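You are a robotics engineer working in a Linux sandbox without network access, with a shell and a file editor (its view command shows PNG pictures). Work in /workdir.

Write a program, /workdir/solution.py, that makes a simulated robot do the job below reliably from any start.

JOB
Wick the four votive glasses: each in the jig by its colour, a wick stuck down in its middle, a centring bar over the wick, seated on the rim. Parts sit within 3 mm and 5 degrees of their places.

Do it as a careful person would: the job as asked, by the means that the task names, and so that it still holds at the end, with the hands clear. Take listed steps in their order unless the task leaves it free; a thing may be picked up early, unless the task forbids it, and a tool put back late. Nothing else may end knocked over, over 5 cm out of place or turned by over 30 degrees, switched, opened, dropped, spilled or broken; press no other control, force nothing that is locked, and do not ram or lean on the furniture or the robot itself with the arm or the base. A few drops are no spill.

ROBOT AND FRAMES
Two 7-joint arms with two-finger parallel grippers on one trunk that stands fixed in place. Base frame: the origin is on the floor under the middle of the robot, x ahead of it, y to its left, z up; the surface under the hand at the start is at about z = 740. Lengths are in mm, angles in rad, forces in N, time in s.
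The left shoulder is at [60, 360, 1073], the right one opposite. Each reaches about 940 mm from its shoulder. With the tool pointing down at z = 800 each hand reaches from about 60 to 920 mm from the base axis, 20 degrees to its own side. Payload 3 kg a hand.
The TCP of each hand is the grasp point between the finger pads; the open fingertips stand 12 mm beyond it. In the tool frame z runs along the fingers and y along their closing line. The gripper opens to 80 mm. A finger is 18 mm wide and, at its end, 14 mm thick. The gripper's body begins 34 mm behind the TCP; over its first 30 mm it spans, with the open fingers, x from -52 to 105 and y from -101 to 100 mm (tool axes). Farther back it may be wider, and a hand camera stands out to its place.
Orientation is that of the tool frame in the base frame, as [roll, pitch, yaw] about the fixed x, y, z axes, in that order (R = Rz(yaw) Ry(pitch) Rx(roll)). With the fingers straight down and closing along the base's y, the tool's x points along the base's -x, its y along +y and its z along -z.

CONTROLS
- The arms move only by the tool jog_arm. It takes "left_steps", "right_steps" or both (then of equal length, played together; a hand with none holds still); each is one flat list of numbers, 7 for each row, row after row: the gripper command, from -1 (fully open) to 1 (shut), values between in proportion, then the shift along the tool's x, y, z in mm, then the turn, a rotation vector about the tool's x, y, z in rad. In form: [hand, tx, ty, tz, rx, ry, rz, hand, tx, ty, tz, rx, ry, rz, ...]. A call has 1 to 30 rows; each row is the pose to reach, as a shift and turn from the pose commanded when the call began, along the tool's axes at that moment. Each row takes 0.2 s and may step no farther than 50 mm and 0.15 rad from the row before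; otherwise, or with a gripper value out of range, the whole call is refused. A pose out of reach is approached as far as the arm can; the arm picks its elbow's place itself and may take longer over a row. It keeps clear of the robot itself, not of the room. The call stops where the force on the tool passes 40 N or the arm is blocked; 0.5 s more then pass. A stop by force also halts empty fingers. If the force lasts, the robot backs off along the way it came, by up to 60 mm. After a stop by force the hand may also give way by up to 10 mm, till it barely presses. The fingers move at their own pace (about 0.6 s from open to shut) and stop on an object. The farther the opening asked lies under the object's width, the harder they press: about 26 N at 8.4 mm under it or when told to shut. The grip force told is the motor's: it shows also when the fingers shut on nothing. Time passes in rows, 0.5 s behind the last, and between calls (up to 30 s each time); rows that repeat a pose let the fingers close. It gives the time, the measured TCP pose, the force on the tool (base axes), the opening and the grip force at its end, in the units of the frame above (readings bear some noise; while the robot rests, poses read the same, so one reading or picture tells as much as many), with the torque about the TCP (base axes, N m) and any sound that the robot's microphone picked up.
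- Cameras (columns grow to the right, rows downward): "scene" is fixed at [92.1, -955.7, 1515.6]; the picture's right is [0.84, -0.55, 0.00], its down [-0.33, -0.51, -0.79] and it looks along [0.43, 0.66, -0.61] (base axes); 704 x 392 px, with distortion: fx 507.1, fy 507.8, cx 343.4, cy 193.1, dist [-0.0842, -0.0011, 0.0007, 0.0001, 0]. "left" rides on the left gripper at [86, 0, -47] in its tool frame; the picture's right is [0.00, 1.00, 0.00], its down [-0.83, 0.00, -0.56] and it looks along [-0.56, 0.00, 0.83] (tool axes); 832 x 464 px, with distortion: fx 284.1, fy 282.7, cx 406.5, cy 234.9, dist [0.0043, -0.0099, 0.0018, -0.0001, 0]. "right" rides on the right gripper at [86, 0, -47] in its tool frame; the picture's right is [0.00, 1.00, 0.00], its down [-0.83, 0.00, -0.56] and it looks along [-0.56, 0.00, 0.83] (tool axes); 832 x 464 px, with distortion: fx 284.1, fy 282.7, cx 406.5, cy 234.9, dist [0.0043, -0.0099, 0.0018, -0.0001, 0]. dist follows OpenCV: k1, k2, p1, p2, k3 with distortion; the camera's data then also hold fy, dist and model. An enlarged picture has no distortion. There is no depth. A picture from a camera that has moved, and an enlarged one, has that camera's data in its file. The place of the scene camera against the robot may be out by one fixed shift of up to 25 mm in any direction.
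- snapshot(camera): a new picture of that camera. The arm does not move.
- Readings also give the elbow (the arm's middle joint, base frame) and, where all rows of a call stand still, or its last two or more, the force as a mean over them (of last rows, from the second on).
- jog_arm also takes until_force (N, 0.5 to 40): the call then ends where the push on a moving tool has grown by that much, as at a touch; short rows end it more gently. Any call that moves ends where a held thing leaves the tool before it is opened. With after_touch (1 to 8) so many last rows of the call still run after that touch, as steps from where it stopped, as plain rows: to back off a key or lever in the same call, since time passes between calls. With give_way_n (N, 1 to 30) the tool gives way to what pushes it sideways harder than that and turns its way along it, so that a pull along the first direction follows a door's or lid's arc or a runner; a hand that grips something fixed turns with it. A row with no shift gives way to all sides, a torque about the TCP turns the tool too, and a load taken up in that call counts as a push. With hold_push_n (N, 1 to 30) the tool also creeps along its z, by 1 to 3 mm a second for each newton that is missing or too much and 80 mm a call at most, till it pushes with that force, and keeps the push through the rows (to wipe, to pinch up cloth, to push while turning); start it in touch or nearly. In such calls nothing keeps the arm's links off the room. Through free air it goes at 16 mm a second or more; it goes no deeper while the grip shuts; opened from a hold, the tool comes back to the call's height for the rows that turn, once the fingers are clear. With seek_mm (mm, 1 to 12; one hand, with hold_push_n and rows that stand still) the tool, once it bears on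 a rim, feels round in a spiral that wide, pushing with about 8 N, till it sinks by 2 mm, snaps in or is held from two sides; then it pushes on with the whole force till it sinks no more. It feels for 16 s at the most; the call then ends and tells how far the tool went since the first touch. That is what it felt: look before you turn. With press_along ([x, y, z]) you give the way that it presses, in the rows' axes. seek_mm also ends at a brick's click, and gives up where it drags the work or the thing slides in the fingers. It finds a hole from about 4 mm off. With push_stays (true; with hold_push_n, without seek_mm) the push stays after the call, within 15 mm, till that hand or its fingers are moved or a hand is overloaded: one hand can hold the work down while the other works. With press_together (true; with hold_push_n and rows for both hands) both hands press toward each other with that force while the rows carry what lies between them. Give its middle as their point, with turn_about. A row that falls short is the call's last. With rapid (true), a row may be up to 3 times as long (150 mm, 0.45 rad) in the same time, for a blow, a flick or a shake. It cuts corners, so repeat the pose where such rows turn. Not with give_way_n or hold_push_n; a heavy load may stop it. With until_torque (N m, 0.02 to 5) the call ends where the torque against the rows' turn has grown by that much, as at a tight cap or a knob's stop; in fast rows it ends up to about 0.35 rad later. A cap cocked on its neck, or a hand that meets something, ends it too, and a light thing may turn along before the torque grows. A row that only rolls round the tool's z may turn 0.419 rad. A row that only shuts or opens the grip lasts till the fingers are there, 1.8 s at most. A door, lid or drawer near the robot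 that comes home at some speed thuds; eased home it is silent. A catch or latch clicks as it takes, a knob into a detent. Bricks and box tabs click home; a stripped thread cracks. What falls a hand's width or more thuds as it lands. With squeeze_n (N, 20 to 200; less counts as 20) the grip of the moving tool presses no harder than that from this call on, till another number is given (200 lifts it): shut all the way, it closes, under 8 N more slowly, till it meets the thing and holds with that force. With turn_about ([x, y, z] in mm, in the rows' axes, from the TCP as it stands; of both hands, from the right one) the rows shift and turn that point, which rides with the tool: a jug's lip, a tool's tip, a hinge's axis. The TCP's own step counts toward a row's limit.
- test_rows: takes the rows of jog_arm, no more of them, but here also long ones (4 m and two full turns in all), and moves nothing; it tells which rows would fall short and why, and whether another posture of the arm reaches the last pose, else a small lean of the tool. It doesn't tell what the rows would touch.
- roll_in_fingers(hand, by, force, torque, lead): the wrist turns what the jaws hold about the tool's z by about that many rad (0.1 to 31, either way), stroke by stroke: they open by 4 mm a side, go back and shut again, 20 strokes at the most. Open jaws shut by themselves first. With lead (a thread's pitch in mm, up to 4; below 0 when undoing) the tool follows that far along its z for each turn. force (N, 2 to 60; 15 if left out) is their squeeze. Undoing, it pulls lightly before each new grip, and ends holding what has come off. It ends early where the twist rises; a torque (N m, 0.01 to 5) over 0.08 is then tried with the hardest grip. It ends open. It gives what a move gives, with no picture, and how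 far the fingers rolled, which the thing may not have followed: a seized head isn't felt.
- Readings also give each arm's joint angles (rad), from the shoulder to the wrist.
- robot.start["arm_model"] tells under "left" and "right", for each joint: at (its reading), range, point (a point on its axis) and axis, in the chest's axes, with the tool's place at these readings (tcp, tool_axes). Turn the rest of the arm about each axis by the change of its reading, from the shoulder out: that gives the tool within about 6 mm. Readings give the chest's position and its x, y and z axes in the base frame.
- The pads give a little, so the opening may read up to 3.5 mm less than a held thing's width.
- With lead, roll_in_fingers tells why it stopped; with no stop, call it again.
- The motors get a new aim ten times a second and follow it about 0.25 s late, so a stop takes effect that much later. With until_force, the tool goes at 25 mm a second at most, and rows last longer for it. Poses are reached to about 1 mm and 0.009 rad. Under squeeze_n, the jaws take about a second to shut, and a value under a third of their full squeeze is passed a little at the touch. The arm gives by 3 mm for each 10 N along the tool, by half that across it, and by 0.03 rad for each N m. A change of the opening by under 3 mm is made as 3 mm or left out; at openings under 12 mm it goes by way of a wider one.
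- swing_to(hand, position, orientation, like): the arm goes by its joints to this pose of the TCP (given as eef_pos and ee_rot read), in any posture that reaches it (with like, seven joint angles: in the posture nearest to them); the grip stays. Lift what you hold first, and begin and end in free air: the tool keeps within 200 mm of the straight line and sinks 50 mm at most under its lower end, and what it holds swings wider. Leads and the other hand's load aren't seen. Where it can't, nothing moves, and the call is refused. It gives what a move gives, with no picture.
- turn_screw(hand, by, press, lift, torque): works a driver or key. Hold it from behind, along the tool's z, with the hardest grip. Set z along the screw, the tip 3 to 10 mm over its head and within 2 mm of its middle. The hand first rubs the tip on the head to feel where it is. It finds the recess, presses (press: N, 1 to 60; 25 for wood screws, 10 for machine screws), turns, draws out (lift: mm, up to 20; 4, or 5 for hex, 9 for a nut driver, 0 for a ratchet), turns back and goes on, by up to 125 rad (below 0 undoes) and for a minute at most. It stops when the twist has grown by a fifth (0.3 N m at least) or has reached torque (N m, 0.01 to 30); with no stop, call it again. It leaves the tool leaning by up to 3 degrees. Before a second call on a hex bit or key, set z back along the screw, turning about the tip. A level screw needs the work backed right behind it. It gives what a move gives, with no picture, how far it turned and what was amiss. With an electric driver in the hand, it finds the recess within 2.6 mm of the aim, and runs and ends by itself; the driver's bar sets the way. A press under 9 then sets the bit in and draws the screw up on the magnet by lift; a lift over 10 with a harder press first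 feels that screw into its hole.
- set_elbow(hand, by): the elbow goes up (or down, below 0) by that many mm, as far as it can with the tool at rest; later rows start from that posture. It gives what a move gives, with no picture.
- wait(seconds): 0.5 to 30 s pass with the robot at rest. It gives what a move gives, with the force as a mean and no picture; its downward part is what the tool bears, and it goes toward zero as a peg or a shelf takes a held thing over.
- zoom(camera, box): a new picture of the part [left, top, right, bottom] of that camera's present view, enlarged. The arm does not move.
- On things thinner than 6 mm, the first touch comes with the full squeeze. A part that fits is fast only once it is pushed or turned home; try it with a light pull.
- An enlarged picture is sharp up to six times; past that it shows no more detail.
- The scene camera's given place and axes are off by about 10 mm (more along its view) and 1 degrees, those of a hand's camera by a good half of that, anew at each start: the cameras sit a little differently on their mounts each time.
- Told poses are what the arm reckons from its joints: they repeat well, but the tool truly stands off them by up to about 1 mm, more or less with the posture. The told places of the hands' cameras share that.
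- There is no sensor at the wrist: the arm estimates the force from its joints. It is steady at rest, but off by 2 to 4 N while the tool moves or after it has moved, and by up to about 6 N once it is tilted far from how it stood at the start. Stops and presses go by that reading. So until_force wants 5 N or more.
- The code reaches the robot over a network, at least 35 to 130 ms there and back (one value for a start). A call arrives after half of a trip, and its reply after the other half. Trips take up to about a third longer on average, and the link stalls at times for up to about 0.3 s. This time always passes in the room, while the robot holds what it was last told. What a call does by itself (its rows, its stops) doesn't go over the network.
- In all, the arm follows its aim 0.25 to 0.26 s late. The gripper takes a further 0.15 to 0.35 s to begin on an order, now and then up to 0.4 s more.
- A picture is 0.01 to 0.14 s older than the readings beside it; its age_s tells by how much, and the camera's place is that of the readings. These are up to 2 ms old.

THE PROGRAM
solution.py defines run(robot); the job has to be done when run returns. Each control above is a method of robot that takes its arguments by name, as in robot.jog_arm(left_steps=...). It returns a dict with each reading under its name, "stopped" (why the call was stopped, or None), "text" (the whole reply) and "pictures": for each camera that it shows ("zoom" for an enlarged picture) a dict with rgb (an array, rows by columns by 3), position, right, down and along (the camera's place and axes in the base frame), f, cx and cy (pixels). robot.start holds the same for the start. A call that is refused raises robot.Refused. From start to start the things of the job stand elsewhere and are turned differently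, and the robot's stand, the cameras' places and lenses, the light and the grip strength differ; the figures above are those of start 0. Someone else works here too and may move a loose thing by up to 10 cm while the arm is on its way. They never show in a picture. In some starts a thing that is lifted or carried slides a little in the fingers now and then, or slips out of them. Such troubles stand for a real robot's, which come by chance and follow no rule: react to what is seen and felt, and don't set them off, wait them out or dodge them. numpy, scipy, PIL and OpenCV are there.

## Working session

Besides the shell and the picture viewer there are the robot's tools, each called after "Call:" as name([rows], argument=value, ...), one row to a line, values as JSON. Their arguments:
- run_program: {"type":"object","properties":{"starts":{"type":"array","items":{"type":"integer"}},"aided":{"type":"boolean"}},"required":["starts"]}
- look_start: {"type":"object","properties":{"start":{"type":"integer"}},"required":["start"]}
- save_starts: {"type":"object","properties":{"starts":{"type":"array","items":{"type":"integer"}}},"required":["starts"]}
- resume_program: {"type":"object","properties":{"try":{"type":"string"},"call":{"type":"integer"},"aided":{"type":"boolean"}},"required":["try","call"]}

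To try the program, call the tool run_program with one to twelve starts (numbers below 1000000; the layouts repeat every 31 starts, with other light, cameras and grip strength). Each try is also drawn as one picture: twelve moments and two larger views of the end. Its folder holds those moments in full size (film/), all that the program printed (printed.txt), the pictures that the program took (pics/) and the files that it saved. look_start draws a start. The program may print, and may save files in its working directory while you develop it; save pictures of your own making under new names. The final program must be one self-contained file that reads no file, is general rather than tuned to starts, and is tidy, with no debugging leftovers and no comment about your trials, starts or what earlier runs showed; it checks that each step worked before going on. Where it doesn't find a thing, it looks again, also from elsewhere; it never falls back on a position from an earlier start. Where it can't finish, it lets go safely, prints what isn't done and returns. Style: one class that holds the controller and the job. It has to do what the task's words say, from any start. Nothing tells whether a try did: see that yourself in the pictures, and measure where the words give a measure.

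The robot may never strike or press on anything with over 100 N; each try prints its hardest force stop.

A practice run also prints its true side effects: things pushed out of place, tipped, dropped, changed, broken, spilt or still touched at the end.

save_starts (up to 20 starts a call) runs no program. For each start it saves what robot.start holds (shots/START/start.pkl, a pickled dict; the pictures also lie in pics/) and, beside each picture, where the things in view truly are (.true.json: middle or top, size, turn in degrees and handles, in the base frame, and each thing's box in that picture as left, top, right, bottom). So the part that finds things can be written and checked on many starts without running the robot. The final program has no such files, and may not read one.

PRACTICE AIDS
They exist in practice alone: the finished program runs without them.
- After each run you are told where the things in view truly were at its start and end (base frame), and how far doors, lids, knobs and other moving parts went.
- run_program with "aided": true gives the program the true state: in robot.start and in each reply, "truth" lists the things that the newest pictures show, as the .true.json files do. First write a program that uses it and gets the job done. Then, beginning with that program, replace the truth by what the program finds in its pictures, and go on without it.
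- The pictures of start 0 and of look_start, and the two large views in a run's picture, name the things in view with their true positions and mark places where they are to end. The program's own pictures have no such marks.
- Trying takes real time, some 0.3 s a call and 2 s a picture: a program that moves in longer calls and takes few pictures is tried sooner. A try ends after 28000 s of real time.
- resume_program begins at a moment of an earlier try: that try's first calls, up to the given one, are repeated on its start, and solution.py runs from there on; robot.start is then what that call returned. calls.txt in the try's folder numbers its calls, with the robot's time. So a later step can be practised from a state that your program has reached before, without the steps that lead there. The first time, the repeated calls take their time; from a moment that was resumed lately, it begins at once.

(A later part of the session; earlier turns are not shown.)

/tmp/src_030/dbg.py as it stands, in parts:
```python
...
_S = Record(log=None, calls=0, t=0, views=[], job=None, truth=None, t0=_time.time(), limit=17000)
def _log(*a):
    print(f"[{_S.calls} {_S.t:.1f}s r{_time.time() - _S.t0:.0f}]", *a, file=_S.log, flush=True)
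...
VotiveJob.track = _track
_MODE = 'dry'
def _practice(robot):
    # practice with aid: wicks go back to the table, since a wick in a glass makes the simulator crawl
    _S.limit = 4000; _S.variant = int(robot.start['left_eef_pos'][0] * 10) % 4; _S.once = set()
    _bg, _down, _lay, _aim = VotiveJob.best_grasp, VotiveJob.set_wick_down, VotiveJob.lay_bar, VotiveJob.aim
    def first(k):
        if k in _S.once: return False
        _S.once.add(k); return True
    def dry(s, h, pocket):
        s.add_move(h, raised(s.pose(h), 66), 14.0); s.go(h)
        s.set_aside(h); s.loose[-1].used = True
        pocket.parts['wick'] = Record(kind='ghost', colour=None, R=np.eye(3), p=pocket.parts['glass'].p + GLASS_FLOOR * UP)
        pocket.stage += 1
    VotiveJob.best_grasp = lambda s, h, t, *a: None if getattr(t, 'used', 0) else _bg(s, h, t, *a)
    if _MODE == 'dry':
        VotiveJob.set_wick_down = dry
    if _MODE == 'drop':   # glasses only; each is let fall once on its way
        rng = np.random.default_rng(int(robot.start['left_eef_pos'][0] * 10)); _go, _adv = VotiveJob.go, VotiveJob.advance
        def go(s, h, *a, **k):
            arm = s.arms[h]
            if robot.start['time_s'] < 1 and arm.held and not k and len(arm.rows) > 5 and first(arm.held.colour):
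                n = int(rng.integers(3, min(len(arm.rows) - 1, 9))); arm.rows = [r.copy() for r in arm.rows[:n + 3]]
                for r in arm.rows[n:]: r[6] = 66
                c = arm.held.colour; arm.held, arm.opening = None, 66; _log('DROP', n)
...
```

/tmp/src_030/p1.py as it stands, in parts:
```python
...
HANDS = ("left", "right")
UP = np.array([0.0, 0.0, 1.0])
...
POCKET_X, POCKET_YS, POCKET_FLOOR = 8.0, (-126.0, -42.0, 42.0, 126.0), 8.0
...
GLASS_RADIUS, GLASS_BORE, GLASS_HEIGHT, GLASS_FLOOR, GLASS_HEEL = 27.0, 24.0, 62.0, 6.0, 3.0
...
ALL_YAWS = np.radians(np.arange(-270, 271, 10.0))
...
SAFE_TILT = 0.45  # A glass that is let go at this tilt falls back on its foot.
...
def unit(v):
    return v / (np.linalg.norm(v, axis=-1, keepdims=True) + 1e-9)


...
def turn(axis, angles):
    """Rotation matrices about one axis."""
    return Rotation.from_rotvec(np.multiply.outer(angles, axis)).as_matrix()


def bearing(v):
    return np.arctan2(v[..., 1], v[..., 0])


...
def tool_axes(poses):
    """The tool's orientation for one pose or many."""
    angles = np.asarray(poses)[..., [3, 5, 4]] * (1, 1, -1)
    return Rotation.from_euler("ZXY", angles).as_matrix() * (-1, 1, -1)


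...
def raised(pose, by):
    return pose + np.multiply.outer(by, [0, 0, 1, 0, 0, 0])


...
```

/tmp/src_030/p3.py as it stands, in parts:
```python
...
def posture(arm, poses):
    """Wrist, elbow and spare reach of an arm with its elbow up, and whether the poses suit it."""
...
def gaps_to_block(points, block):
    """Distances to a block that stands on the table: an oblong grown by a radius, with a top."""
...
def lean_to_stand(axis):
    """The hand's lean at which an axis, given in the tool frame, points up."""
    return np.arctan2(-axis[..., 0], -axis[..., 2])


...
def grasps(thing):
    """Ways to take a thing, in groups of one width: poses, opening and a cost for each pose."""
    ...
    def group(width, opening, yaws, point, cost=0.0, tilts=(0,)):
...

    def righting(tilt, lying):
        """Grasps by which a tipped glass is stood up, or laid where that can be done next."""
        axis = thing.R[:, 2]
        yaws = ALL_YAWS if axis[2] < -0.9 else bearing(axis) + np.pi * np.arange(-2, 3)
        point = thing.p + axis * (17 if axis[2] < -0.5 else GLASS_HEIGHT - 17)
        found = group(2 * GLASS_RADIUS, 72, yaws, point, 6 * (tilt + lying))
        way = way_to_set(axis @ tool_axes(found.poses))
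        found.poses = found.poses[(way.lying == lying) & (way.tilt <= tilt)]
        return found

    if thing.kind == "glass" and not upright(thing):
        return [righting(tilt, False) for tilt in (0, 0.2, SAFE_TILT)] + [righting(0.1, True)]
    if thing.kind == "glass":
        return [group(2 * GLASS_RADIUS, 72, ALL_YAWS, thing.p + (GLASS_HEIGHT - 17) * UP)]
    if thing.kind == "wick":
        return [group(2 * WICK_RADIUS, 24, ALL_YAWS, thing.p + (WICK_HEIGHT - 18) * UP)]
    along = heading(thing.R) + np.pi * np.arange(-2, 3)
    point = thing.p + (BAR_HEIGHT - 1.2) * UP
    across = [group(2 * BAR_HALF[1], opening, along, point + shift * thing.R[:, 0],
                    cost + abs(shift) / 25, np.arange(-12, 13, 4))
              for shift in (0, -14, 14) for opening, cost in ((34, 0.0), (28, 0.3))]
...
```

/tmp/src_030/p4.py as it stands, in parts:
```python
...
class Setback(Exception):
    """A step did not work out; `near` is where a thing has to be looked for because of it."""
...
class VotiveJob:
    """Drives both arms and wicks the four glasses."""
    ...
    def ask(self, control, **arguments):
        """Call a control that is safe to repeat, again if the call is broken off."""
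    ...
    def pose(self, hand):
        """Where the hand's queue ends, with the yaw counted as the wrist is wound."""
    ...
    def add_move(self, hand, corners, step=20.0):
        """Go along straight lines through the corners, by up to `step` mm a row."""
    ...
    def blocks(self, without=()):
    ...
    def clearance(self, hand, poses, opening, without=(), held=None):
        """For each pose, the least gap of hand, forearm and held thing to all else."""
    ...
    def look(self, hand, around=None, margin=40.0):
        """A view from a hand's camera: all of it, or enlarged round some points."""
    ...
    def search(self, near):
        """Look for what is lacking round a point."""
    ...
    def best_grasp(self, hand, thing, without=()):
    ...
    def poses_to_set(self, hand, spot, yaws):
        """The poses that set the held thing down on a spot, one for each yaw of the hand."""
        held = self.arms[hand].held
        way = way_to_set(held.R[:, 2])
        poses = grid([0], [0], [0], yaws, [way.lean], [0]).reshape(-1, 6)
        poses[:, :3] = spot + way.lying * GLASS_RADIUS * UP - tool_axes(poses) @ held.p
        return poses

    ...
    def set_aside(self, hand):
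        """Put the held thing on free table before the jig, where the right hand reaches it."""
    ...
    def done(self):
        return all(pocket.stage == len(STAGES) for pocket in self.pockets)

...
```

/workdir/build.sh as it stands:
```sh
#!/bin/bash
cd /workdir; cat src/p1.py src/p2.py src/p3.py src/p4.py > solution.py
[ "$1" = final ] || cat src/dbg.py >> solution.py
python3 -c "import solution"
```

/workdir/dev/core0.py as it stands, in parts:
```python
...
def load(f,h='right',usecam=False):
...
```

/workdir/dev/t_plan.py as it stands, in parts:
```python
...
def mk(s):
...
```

```bash
cd /workdir; python3 - <<'E'
import glob,re,collections
picks=collections.Counter(); slips=collections.Counter(); seen=set()
for f in sorted(glob.glob('runs/*/log.txt')):
    t=open(f).read()
    if 'DROP' in t: continue
    n=0
    for l in t.split('\n'):
        m=re.search(r'> pick \w+ [a-z]*?(glass|wick|bar)',l)
        if m: kind=m.group(1)
        if '] picked' in l and 'kind' in dir(): picks[kind]+=1; n+=1
        if 'SETBACK' in l and ('slipped' in l or 'shifted' in l): slips[kind]+=1; print(f,n,l[:100])
print(picks,slips)
E
grep -h "fit sight_held" runs/02[5-9]*/log.txt runs/03*/log.txt | awk '{print}' | python3 -c "
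import sys,re,numpy as np
for l in sys.stdin:
    m=re.search(r'sight_held (\w+) x \[([^\]]*)\].*sup ([\d.]+)',l)
    x=np.array(m.group(2).split(),float)
    if float(m.group(3))>0.7 and (abs(x[0])>4 or abs(x[1])>4 or abs(x[2])>0.1): print(l[:150].strip())
" | head -40; cat dev/t_right.py
```

```text
runs/012_start20/log.txt 13 [230 396s] SETBACK lay_bar the bar has shifted too far in the fingers
runs/018_start5/log.txt 6 [117 218.8s r313] SETBACK seat_glass the glass has shifted too far in the fingers
runs/019_start318/log.txt 3 [81 129.0s r225] SETBACK seat_glass a glass slipped out of the fingers
runs/020_start406/log.txt 4 [89 136.4s r175] SETBACK seat_glass a glass slipped out of the fingers
runs/021_start416/log.txt 2 [77 126.9s r167] SETBACK seat_glass a glass slipped out of the fingers
runs/021_start420/log.txt 5 [111 175.5s r236] SETBACK seat_glass the glass has shifted too far in the fingers
runs/030_start440/log.txt 4 [94 155.0s r220] SETBACK set_aside a glass slipped out of the fingers
runs/030_start440/log.txt 12 [210 346.1s r482] SETBACK lay_bar a bar slipped out of the fingers
runs/030_start447/log.txt 10 [174 274.2s r419] SETBACK lay_bar a bar slipped out of the fingers
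runs/031_start508/log.txt 5 [107 168.2s r253] SETBACK set_aside a glass slipped out of the fingers
runs/031_start511/log.txt 5 [120 202.6s r332] SETBACK seat_glass a glass slipped out of the fingers
Counter({'glass': 418, 'bar': 263, 'wick': 259}) Counter({'glass': 8, 'bar': 3})
[123 197.8s r269]  fit sight_held pinched x [ 0.   -5.14  0.05  0.33] p [667.33 -27.84 835.27] tilt 2.3 yaw 50.2 sup 0.79 ERR [-1.38 -0.55  5.23] true
[154 256.0s r353]  fit sight_held pinched x [ 0.    4.79 -0.05  0.03] p [ 623.6  -124.65  824.56] tilt 3.0 yaw 40.0 sup 0.83 ERR [ 0.88  0.63 -5.5 ] t
[168 277.9s r383]  fit sight_held pinched x [-0.    5.81 -0.06 -0.02] p [ 623.54 -207.99  823.12] tilt 3.5 yaw 30.2 sup 0.82 ERR [ 1.14  0.6  -5.97] t
[153 253.7s r353]  fit sight_held pinched x [ 0.   -7.93  0.08  0.28] p [714.72 -79.38 837.68] tilt 4.5 yaw 40.3 sup 0.84 ERR [-2.46 -2.18  8.54] true
[167 274.5s r382]  fit sight_held pinched x [-0.01 -6.94  0.06  0.25] p [ 715.47 -161.64  836.71] tilt 3.7 yaw 30.0 sup 0.81 ERR [-1.86 -1.31  7.61] t
[181 294.8s r414]  fit sight_held pinched x [-0.   -7.95  0.07  0.29] p [ 715.46 -247.09  838.34] tilt 3.8 yaw 29.8 sup 0.87 ERR [-2.86 -0.61  8.24] t
[193 313.2s r442]  fit sight_held pinched x [-0.01 -6.16  0.06  0.26] p [ 715.36 -329.87  836.83] tilt 3.2 yaw 20.3 sup 0.86 ERR [-2.29 -0.84  5.75] t
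[148 234.3s r352]  fit sight_held pinched x [-0.01 -5.82  0.06  0.  ] p [668.86  20.08 834.97] tilt 3.4 yaw 50.0 sup 0.81 ERR [ 0.47 -0.77  5.9 ] true
[162 255.5s r384]  fit sight_held pinched x [-0.   -6.29  0.06 -0.04] p [668.98 -62.76 836.32] tilt 3.7 yaw 39.8 sup 0.77 ERR [ 0.05 -0.64  6.23] true
[176 277.0s r417]  fit sight_held pinched x [-0.01 -6.47  0.07 -0.08] p [ 667.95 -148.37  836.83] tilt 4.0 yaw 39.9 sup 0.77 ERR [ 0.4  -1.34  6.72] t
[189 297.8s r450]  fit sight_held pinched x [ 0.01 -6.86  0.06  0.03] p [ 667.53 -231.08  837.24] tilt 3.4 yaw 29.8 sup 0.85 ERR [-1.13 -1.65  7.16] t
[139 222.8s r472]  fit sight_held pinched x [-0.   -4.04  0.04  0.22] p [ 668.24 -112.15  835.1 ] tilt 2.2 yaw 40.0 sup 0.76
[167 265.6s r1015]  fit sight_held pinched x [-0.01  4.6  -0.04  0.09] p [ 623.23 -194.45  825.06] tilt 2.0 yaw 30.1 sup 0.87
[178 281.9s r1748]  fit sight_held pinched x [-0.01  5.59 -0.05  0.07] p [ 624.52 -276.68  824.64] tilt 2.8 yaw 29.9 sup 0.90
[160 267.7s r1053]  fit sight_held pinched x [ 0.02 -6.    0.05 -0.08] p [ 617.   -296.59  836.13] tilt 2.9 yaw 20.0 sup 0.87
[171 284.6s r1811]  fit sight_held pinched x [ 0.02 -5.92  0.06 -0.05] p [ 615.71 -381.92  836.26] tilt 3.6 yaw 20.3 sup 0.87
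[164 268.5s r1042]  fit sight_held pinched x [ 0.01 -6.68  0.07 -0.05] p [ 616.56 -247.07  837.19] tilt 3.9 yaw 30.0 sup 0.74
[176 286.1s r1850]  fit sight_held pinched x [ 0.01 -5.29  0.05 -0.06] p [ 615.68 -331.04  835.53] tilt 3.1 yaw 19.9 sup 0.84
[153 262.4s r370]  fit sight_held pinched x [ 0.   -5.44  0.06 -0.07] p [717.15 -78.4  835.75] tilt 3.4 yaw 40.2 sup 0.76
[166 283.5s r607]  fit sight_held pinched x [ 0.   -6.45  0.07 -0.06] p [ 715.79 -163.09  836.78] tilt 4.1 yaw 30.0 sup 0.73
[179 302.8s r1256]  fit sight_held pinched x [-0.01 -5.05  0.06 -0.06] p [ 715.29 -247.51  834.27] tilt 3.4 yaw 30.1 sup 0.79
[161 264.8s r558]  fit sight_held pinched x [-0.01  8.12 -0.07  0.04] p [ 674.37 -108.1   821.87] tilt 3.7 yaw 39.7 sup 0.84
[174 284.4s r1171]  fit sight_held pinched x [-0.01  8.12 -0.08  0.11] p [ 674.31 -192.77  822.25] tilt 4.4 yaw 30.0 sup 0.89
[186 302.4s r2024]  fit sight_held pinched x [-0.01  6.66 -0.06  0.17] p [ 673.75 -276.98  823.46] tilt 3.8 yaw 30.0 sup 0.84
[127 205.4s r303]  fit sight_held pinched x [ 0.02 -8.4   0.08  0.74] p [669.78 -81.3  838.24] tilt 5.0 yaw 39.9 sup 0.85
[140 225.2s r495]  fit sight_held pinched x [-0.   -5.47  0.05  0.53] p [ 667.29 -164.02  835.68] tilt 2.9 yaw 40.0 sup 0.86
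[153 243.9s r950]  fit sight_held pinched x [ 0.   -6.2   0.06  0.55] p [ 665.55 -247.21  836.21] tilt 3.3 yaw 30.1 sup 0.80
[165 261.4s r1747]  fit sight_held pinched x [ 0.01 -7.28  0.07  0.63] p [ 665.32 -331.6   837.73] tilt 4.2 yaw 19.7 sup 0.83
import sys; sys.path.insert(0,'dev'); __name__='x'
exec(open('dev/t_plan.py').read())
# can a tipped glass be got upright in at most three goes?
rng=np.random.default_rng(0)
for s in range(0,31,2):
    job=mk(s); base=[t for t in job.loose if t.colour!='pink']; o=[]
    for k in range(8):
        while 1:
            job.loose=list(base); m=np.r_[rng.uniform(380,800),job.jig.p[1]+rng.uniform(-150,400),767]
            if min(gaps_to_block(m*(1,1,0)+(0,0,740),b) for b in job.blocks())>42: break
        down=k<3; R=turn(UP,rng.uniform(0,6.3))@turn((0,1,0),np.pi if down else np.pi/2); m[2]+=4*down
        g=Record(kind='glass',colour='pink',R=R,p=m-31*R[:,2]); t='D' if down else 'L'
        for go in range(3):
            job.loose=base+[g]
            ops=[(gr.cost,h,gr) for h in HANDS if not(h=='right' and g.p[1]>110) and (gr:=job.best_grasp(h,g))]
            if not ops: t+='!'; break
            _,h,gr=min(ops,key=lambda x:x[0]); arm=job.arms[h]; A=tool_axes(gr.pose); arm.p=gr.pose[:3]; job.loose=list(base)
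            arm.held=Record(kind='glass',colour='pink',width=54,R=tool_axes((0,0,0,0,lean_to_stand(g.R[:,2]@A),0)).T,p=(g.p-arm.p)@A)
            class Stop(Exception): pass
            def tr(h,pose): raise Stop(pose)
            job.travel=tr
            try: job.set_aside(h)
            except Setback: t+='?'; break
            except Stop as e: pose=raised(e.args[0],-25)
            A=tool_axes(pose); g=Record(kind='glass',colour='pink',R=A@arm.held.R,p=pose[:3]+A@arm.held.p); arm.held=None; t+=h[0]
            if g.R[2,2]>.8: t+='.'; break
        o.append(t)
    print(s,*o)
```

```bash
cd /workdir; cat dev/t_plan.py; cat dev/ed.py; cat > dev/t_508.py <<'E'
import sys; sys.path.insert(0,'dev'); __name__='x'
exec(open('dev/t_plan.py').read())
d=pickle.load(open('runs/031_start508/dbg.pkl','rb'))
job=mk(508%31); job.jig=Record(R=d['jig'][0],p=d['jig'][1]); job.leaflet=Record(R=d['leaflet'][0],p=d['leaflet'][1]); print(job.jig.p,job.leaflet.p)
job.loose=[t for t in job.loose if t.kind!='glass']+[Record(kind='glass',colour='x',R=k['glass'][0],p=k['glass'][1]) for k in d['parts'] if k]
m=np.array([771.2,13.9,767.5]); p=np.array([758.12,42.05,767.5])
for sgn in (1,-1):
    ax=sgn*unit(m-p); R=turn(UP,bearing(ax))@turn((0,1,0),np.pi/2); g=Record(kind='glass',colour='yellow',R=R,p=m-31*ax)
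    for h in HANDS:
        print(sgn,h,job.best_grasp(h,g))
        for gr in grasps(g):
            if not len(gr.poses): continue
            st=posture(job.arms[h],gr.poses); P=gr.poses[st.possible]
            c=job.clearance(h,P,gr.opening,[g]) if len(P) else np.array([-99])
            print('   ',len(gr.poses),len(P),c.max(),P[c.argmax()] if len(P) else '')
E
python3 dev/t_508.py
```

```text
import sys; sys.path.insert(0,'.')
for k in '1234': exec(open(f'src/p{k}.py').read())
import pickle,json,time
np.set_printoptions(precision=2,suppress=True,linewidth=200)
def mk(s):
    d=pickle.load(open(f'shots/{s}/start.pkl','rb'))
    job=VotiveJob(Record(start=d,snapshot=lambda camera:d))
    cam=job.arms['right'].camera; v=make_view(d['pictures']['right'],cam,80); cam.table=table_colour(v)
    job.jig=calibrate([(v,find_jig(v))]); job.leaflet=find_leaflet([v],job.jig)
    T={(t['name'],tuple(t['centre'])):t for c in ('scene','left','right') for t in json.load(open(f'shots/{s}/pics/000_{c}.true.json'))['things']}
    for t in T.values():
        k=t['name'].split()[-1]
        if k in('glass','wick','bar'): job.loose.append(Record(kind=k,colour=t['name'].split()[0] if k=='glass' else None,R=turn(UP,np.radians(t['yaw'])),p=np.r_[t['centre'][:2],t['foot_top_z'][0]]))
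    return job
if __name__=='__main__':
  for s in range(31):
    job=mk(s); o=[]
    for kind in ('glass','wick','bar'):
        h='left' if kind=='glass' else 'right'
        for t in sorted([t for t in job.loose if t.kind==kind],key=lambda t:t.p[0]):
            t0=time.time(); g=job.best_grasp(h,t)
            if g is None: o.append(f'{kind}{t.p[:2]} NONE')
            elif g.cost>1.3: o.append(f'{kind} w{g.width:.0f} y{np.degrees(g.pose[3]):.0f} l{np.degrees(g.pose[4]):.0f} t{np.degrees(g.pose[5]):.0f} {time.time()-t0:.1f}s sp{posture(job.arms[h],g.pose[None]).spare[0]:.0f} c{job.clearance(h,g.pose[None],g.opening,[t])[0]:.0f}')
            job.loose=[x for x in job.loose if x is not t]
        job.pockets=[Record(y=y,stage=0,parts={k:Record(kind=k,R=np.eye(3),p=job.jig.p+(8,y,z)) for k,z in (('glass',8),('wick',14))}) for y in POCKET_YS]
    if o: print(s,*o,sep=' | ')
def sub(path, *pairs):
    s=open(path).read()
    for a,b in zip(pairs[::2],pairs[1::2]):
        assert s.count(a)==1,(s.count(a),a)
        s=s.replace(a,b)
    open(path,'w').write(s)
[ 662.22 -102.96  740.  ] [ 862.48 -197.26  740.  ]
1 left None
    17 0 -99 
    37 0 -99 
    67 0 -99 
    118 25 -1.2411160161020565 [776.77   1.91 770.4   -1.14   0.26   0.  ]
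1 right None
    17 0 -99 
    37 0 -99 
    67 0 -99 
    118 0 -99 
-1 left None
    17 8 -18.46667900320915 [764.67  27.96 770.1   -1.14   0.52   0.  ]
    37 16 -13.05618515238939 [764.87  27.53 770.32  -1.14   0.35   0.  ]
    67 25 -7.569433126705803 [765.19  26.83 770.49  -1.14   0.09   0.  ]
    118 4 -4.764381992050623 [765.41  26.36 770.49  -1.14  -0.09   0.  ]
-1 right None
    17 0 -99 
    37 0 -99 
    67 0 -99 
    118 0 -99 
```

```bash
cd /workdir; python3 - <<'E'
import sys; sys.path.insert(0,'dev'); from ed import sub
sub('src/p3.py','''    def righting(tilt, lying):
        """Grasps by which a tipped glass is stood up, or laid where that can be done next."""
        axis = thing.R[:, 2]
        yaws = ALL_YAWS if axis[2] < -0.9 else bearing(axis) + np.pi * np.arange(-2, 3)
        point = thing.p + axis * (17 if axis[2] < -0.5 else GLASS_HEIGHT - 17)
        found = group(2 * GLASS_RADIUS, 72, yaws, point, 6 * (tilt + lying))
''','''    def righting(tilt, lying, skews=(0,)):
        """Grasps by which a tipped glass is stood up, or laid where that can be done next."""
        axis = thing.R[:, 2]
        yaws = np.add.outer(skews, bearing(axis) + np.pi * np.arange(-2, 3)).ravel()
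        point = thing.p + axis * (17 if axis[2] < -0.5 else GLASS_HEIGHT - 17)
        found = group(2 * GLASS_RADIUS, 72, ALL_YAWS if axis[2] < -0.9 else yaws, point,
                      6 * (tilt + lying + max(skews)),
                      (-24, -12, 0, 12, 24) if abs(axis[2]) < 0.3 else (0,))
''','''        return [righting(tilt, False) for tilt in (0, 0.2, SAFE_TILT)] + [righting(0.1, True)]
''','''        return ([righting(tilt, False) for tilt in (0, 0.2, SAFE_TILT)]
                + [righting(0.1, True), righting(0.1, True, (-0.35, 0.35))])
''')
E
python3 dev/t_508.py; cat > dev/t_right2.py <<'E'
import sys; sys.path.insert(0,'dev'); __name__='x'
exec(open('dev/t_plan.py').read().replace("f'src/p{k}.py'","f'{sys.argv[1]}/p{k}.py'"))
rng=np.random.default_rng(0); bad=n=0
for s in range(0,31,2):
    job=mk(s); base=[t for t in job.loose if t.kind!='glass']+[Record(kind='glass',colour='x',R=np.eye(3),p=job.jig.p+(8,y,8)) for y in POCKET_YS[1:]]; o=[]
    for k in range(8):
        while 1:
            job.loose=list(base); m=np.r_[job.jig.p[0]+rng.uniform(-150,140),job.jig.p[1]+rng.uniform(-60,300),767]
            R=turn(UP,rng.uniform(0,6.3))@turn((0,1,0),np.pi/2)
            if min(gaps_to_block((m+j*R[:,2])*(1,1,0)+(0,0,740),b) for b in job.blocks() for j in (-20,20))>28: break
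        g=Record(kind='glass',colour='pink',R=R,p=m-31*R[:,2]); t='L'
        for go in range(3):
            job.loose=base+[g]
            ops=[(gr.cost,h,gr) for h in HANDS if not(h=='right' and g.p[1]>110) and (gr:=job.best_grasp(h,g))]
            if not ops: t+='!'; break
            _,h,gr=min(ops,key=lambda x:x[0]); arm=job.arms[h]; A=tool_axes(gr.pose); arm.p=gr.pose[:3]; job.loose=list(base)
            arm.held=Record(kind='glass',colour='pink',width=54,R=tool_axes((0,0,0,0,lean_to_stand(g.R[:,2]@A),0)).T,p=(g.p-arm.p)@A*(1,0,1))
            class Stop(Exception): pass
            def tr(h,pose): raise Stop(pose)
            job.travel=tr
            try: job.set_aside(h)
            except Setback: t+='?'; break
            except Stop as e: pose=raised(e.args[0],-25)
            A=tool_axes(pose); g=Record(kind='glass',colour='pink',R=A@arm.held.R,p=pose[:3]+A@arm.held.p); arm.held=None; t+=h[0]
            if g.R[2,2]>.8: t+='.'; break
        n+=1
        if t[-1]!='.': bad+=1; t+=f'{(m-job.jig.p)[:2].round()}x{m[0]:.0f}y{m[1]:.0f}a{np.degrees(bearing(R[:,2])):.0f}'
        o.append(t)
    print(s,*o)
print(bad,n)
E
(timeout 500 python3 dev/t_right2.py /tmp/src_030 | tail -1) & timeout 500 python3 dev/t_right2.py src; wait
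```

```text
[ 662.22 -102.96  740.  ] [ 862.48 -197.26  740.  ]
1 left namespace(pose=array([777.26,   2.27, 770.3 ,  -1.14,   0.31,  -0.21]), cost=np.float64(9.068875132577809), width=54.0, opening=72)
    85 0 -99 
    185 0 -99 
    335 4 -24.28724193937478 [774.75  -0.18 773.59  -4.28   0.09  -0.42]
    590 95 16.510784505842594 [779.44   3.69 774.63  -1.14   0.44  -0.42]
    1178 191 17.60839834499427 [778.73   3.75 774.14  -0.79   0.22  -0.42]
1 right None
    85 16 -11.027574902328695 [777.59  -0.91 769.57  -1.14  -0.79   0.21]
    185 32 -11.027574902328695 [777.59  -0.91 769.57  -1.14  -0.79   0.21]
    335 56 -11.027574902328695 [777.59  -0.91 769.57  -1.14  -0.79   0.21]
    590 60 -10.541437929856734 [776.14   1.89 770.26   2.01  -0.35  -0.21]
    1178 143 -2.275451249515063 [777.15   0.56 770.43  -1.49  -0.22   0.  ]
-1 left namespace(pose=array([767.56,  29.3 , 774.67,  -1.14,   0.52,  -0.42]), cost=np.float64(4.3013239703545265), width=54.0, opening=72)
    85 25 15.696836471146192 [767.56  29.3  774.67  -1.14   0.52  -0.42]
    185 51 17.07318736076718 [767.69  28.84 774.5   -1.14   0.35  -0.42]
    335 80 17.293128639930387 [767.71  28.71 774.4   -1.14   0.31  -0.42]
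    590 35 -4.764381992050623 [765.41  26.36 770.49  -1.14  -0.09   0.  ]
    1178 81 5.783125075368634 [765.82  27.55 770.3    1.66  -0.31   0.21]
-1 right None
    85 1 -34.904563065027574 [761.68  27.25 774.25   2.01  -0.79  -0.42]
    185 7 -33.333813147647476 [761.67  27.14 774.37   2.01  -0.74  -0.42]
    335 22 -19.002779715444127 [764.63  26.57 770.42  -1.14   0.09   0.21]
    590 92 -8.307463527165005 [764.9   25.98 770.41   2.01   0.13  -0.21]
    1178 188 1.150720598517644 [764.93  26.96 770.45   2.36  -0.17   0.  ]
23 128
0 Ll. Lr. Lr. Ll. Ll. Lr. Lr. Lr.
2 Lr. Ll. Lr. L?[-119.  166.]x496y-87a-25 Lr. Lrr. Lr. Ll.
4 Ll. Ll. Ll. Ll. Ll. Ll. Ll. Lr.
6 L![ 85. 142.]x691y-118a104 Lr. Ll. Ll. Lrl. Lr. Ll. Ll.
8 L![106. 124.]x827y-82a124 Lrl. Lr. Llr. Lrl. Ll. Lrr. Ll.
10 Lr. Lrl. Lr. Ll. Lr. Lr. Ll. Lr.
12 Ll. Ll. Ll. Ll. L?[ 55. 224.]x718y120a-72 Ll. L?[-117.   87.]x546y-18a0 Ll.
14 Lll. Ll. Lr. Lr. Ll. Ll. Lr. Ll.
16 Lr. Ll. Lr. L?[111.  63.]x734y-144a86 Lr. Ll. Ll. Lr.
18 Lr. Ll. Ll. Lr. Llr. Ll. Lr. Ll.
20 Ll. Ll. Ll. Ll. L?[ 56. 244.]x671y-11a-115 Lr. Ll. Ll.
22 Lr. Lr. Ll. Ll. Ll. Ll. Ll. Ll.
24 Ll. Ll. Lrr. Ll. Lr. Ll. Lrl. Lr.
26 Ll. Lr. L?[-126.   56.]x489y-247a-25 Lr. Ll. Ll. Ll. Ll.
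28 Ll. Ll. Ll. Ll. Ll. Ll. Lr. Lr.
30 Lr. L?[126. -49.]x735y-252a24 Ll. Lr. Lr. Lr. Ll. Ll.
9 128
```

```bash
cd /workdir; sed -i "s/except Setback: t+='?'; break/except Setback:\n                t+='?'; w=way_to_set(arm.held.R[:,2]); sp=job.jig.p+(-170,0,0); P=job.poses_to_set(h,sp,ALL_YAWS); st=posture(arm,P); print('   ',h,gr.pose,gr.cost,w,arm.held.p,st.possible.sum(),job.clearance(h,P,66)[st.possible].max() if st.possible.any() else None); break/" dev/t_right2.py; timeout 500 python3 dev/t_right2.py src | grep -A1 "^ "
```

```text
    left [509.35 -93.28 769.82  -0.44  -0.35   0.  ] 3.8876376002661264 namespace(lean=np.float64(0.79), tilt=np.float64(0.43173047639603057), lying=np.False_) [42.29 -0.   18.39] 8 0.9056501160778225
2 Lr. Ll. Lr. L?[-119.  166.]x496y-87a-25 Lr. Lrr. Lr. Ll.
--
    left [723.68 105.54 769.76  -1.25  -0.35  -0.21] 6.041766874349161 namespace(lean=np.float64(0.79), tilt=np.float64(0.43173047639603057), lying=np.False_) [42.29 -0.   18.39] 16 0.9056501160779362
    right [560.6  -17.96 769.82   0.    -0.35   0.  ] 3.9266648194414744 namespace(lean=np.float64(0.79), tilt=np.float64(0.43173047639603057), lying=np.False_) [42.29  0.   18.39] 15 0.9056501160779362
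12 Ll. Ll. Ll. Ll. L?[ 55. 224.]x718y120a-72 Ll. L?[-117.   87.]x546y-18a0 Ll.
--
    right [ 735.59 -128.83  769.76    1.51   -0.35    0.21] 5.756893911047754 namespace(lean=np.float64(0.79), tilt=np.float64(0.43173047639603057), lying=np.False_) [42.29  0.   18.39] 16 0.9056501160779362
16 Lr. Ll. Lr. L?[111.  63.]x734y-144a86 Lr. Ll. Ll. Lr.
--
    left [664.09 -24.67 769.82  -2.01  -0.35   0.  ] 3.9432974514049084 namespace(lean=np.float64(0.79), tilt=np.float64(0.43173047639603057), lying=np.False_) [42.29  0.   18.39] 8 0.9056501160778225
20 Ll. Ll. Ll. Ll. L?[ 56. 244.]x671y-11a-115 Lr. Ll. Ll.
--
    right [ 502.8  -253.49  769.82   -0.44   -0.35    0.  ] 3.9127771250981374 namespace(lean=np.float64(0.79), tilt=np.float64(0.43173047639603057), lying=np.False_) [42.29  0.   18.39] 17 0.9056501160779362
26 Ll. Lr. L?[-126.   56.]x489y-247a-25 Lr. Ll. Ll. Ll. Ll.
--
    right [ 748.63 -246.4   769.82    0.42   -0.35    0.  ] 3.7762281365758934 namespace(lean=np.float64(0.79), tilt=np.float64(0.43173047639603057), lying=np.False_) [42.29 -0.   18.39] 16 0.9056501160779362
30 Lr. L?[126. -49.]x735y-252a24 Ll. Lr. Lr. Lr. Ll. Ll.
```

```bash
cd /workdir; python3 - <<'E'
import sys; sys.path.insert(0,'dev'); from ed import sub
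sub('src/p4.py','''        poses[:, :3] = spot + way.lying * GLASS_RADIUS * UP - tool_axes(poses) @ held.p
''','''        propped = GLASS_RADIUS * (1 if way.lying else np.sin(way.tilt))
        poses[:, :3] = spot + propped * UP - tool_axes(poses) @ held.p
''')
sub('src/dbg.py',"_MODE = 'dry'","_MODE = 'drop2'","""    if _MODE == 'dry':
""","""    if _MODE == 'drop2' and abs(robot.start['left_eef_pos'][0] - _SPARED) > 0.06:   # wicks or bars are let fall on their way
        rng = np.random.default_rng(int(robot.start['left_eef_pos'][0] * 10)); _go, _adv = VotiveJob.go, VotiveJob.advance
        which = _WHICH[_S.variant % len(_WHICH)]; _S.limit = 1300; _S.drops = 0
        def go(s, h, *a, **k):
            arm = s.arms[h]
            if arm.held and arm.held.kind == which and not k and len(arm.rows) > 5 and _S.drops < _DROPS:
                _S.drops += 1
                n = int(rng.integers(4, min(len(arm.rows) - 1, 11))); arm.rows = [r.copy() for r in arm.rows[:n + 3]]
                for r in arm.rows[n:]: r[6] = 40
                arm.held, arm.opening = None, 40; _log('DROP', which, n, arm.rows[n][:3])
                try: _go(s, h)
                except Setback: pass
                s.ask('wait', seconds=1); s.add_move(h, raised(s.pose(h), 90), 45.0); _go(s, h); s.look(h)
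                _log('LANDED', *[f"{t['centre']} tilt {t['tilt']};" for t in _S.truth if which in t['name']])
                raise Setback(f'dropped {which} {_S.drops}', arm.p)
            return _go(s, h, *a, **k)
        def adv(s):
            if min(k.stage for k in s.pockets) == 1 and which == 'bar':
                for k in s.pockets: k.stage = 2; k.parts['wick'] = Record(kind='ghost', colour=None, R=np.eye(3), p=k.parts['glass'].p + GLASS_FLOOR * UP)
            if min(k.stage for k in s.pockets) == 2 and which == 'wick':
                for k in s.pockets: k.stage = 3
            if not s.done(): _adv(s)
        VotiveJob.go, VotiveJob.advance = go, adv
    if _MODE in ('dry', 'drop2'):
""","def _practice(robot):","_SPARED, _WHICH, _DROPS = 0, ('wick', 'bar'), 4\ndef _practice(robot):")
E
grep -m1 "jog left" runs/031_start508/log.txt; head -3 runs/031_start508/calls.txt | cut -c1-300; ls runs/031_start508 runs/031_start508/pics | head -20; cat runs/031_start508/pics/000_left.json | head -20
```

```text
[5 5.5s r9]   jog left 6  [430.1, 126.1, 1076.0] F [-1.0, 3.2, 1.2] w 80.0 0.1 q [ 0.26 -0.35  0.29  2.41  0.1   1.07  0.48]
1 0.1 s snapshot
2 0.1 s snapshot
3 2.1 s jog_arm
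runs/031_start508:
calls.txt
dbg.pkl
film
film.png
log.txt
pics
printed.txt
solution.py

runs/031_start508/pics:
000_left.json
000_left.png
000_right.json
000_right.png
000_scene.json
000_scene.png
001_left.json
001_left.png
002_right.json
{"position": [468.1, 341.6, 1098.0], "right": [0.0013, 1.0, -0.0009], "down": [0.8281, -0.0006, 0.5607], "along": [0.5607, -0.0015, -0.8281], "f": 284.1, "cx": 406.5, "cy": 234.9, "fy": 282.7, "dist": [0.0043, -0.0099, 0.0018, -0.0001, 0], "model": "radial", "age_s": 0.109}
```

Call:
save_starts(starts=[508])

```text
shots/508: start.pkl, pics/000_scene.true.json, pics/000_right.true.json, pics/000_left.true.json
```

```bash
cd /workdir; x=$(python3 -c "
import pickle; print(pickle.load(open('shots/508/start.pkl','rb'))['left_eef_pos'][0])"); echo $x; sed -i "s/^_SPARED, _WHICH, _DROPS = 0,/_SPARED, _WHICH, _DROPS = $x,/; s/_SPARED) > 0.06/_SPARED) > 0.5/" src/dbg.py; ./build.sh
```

```text
553.9
```

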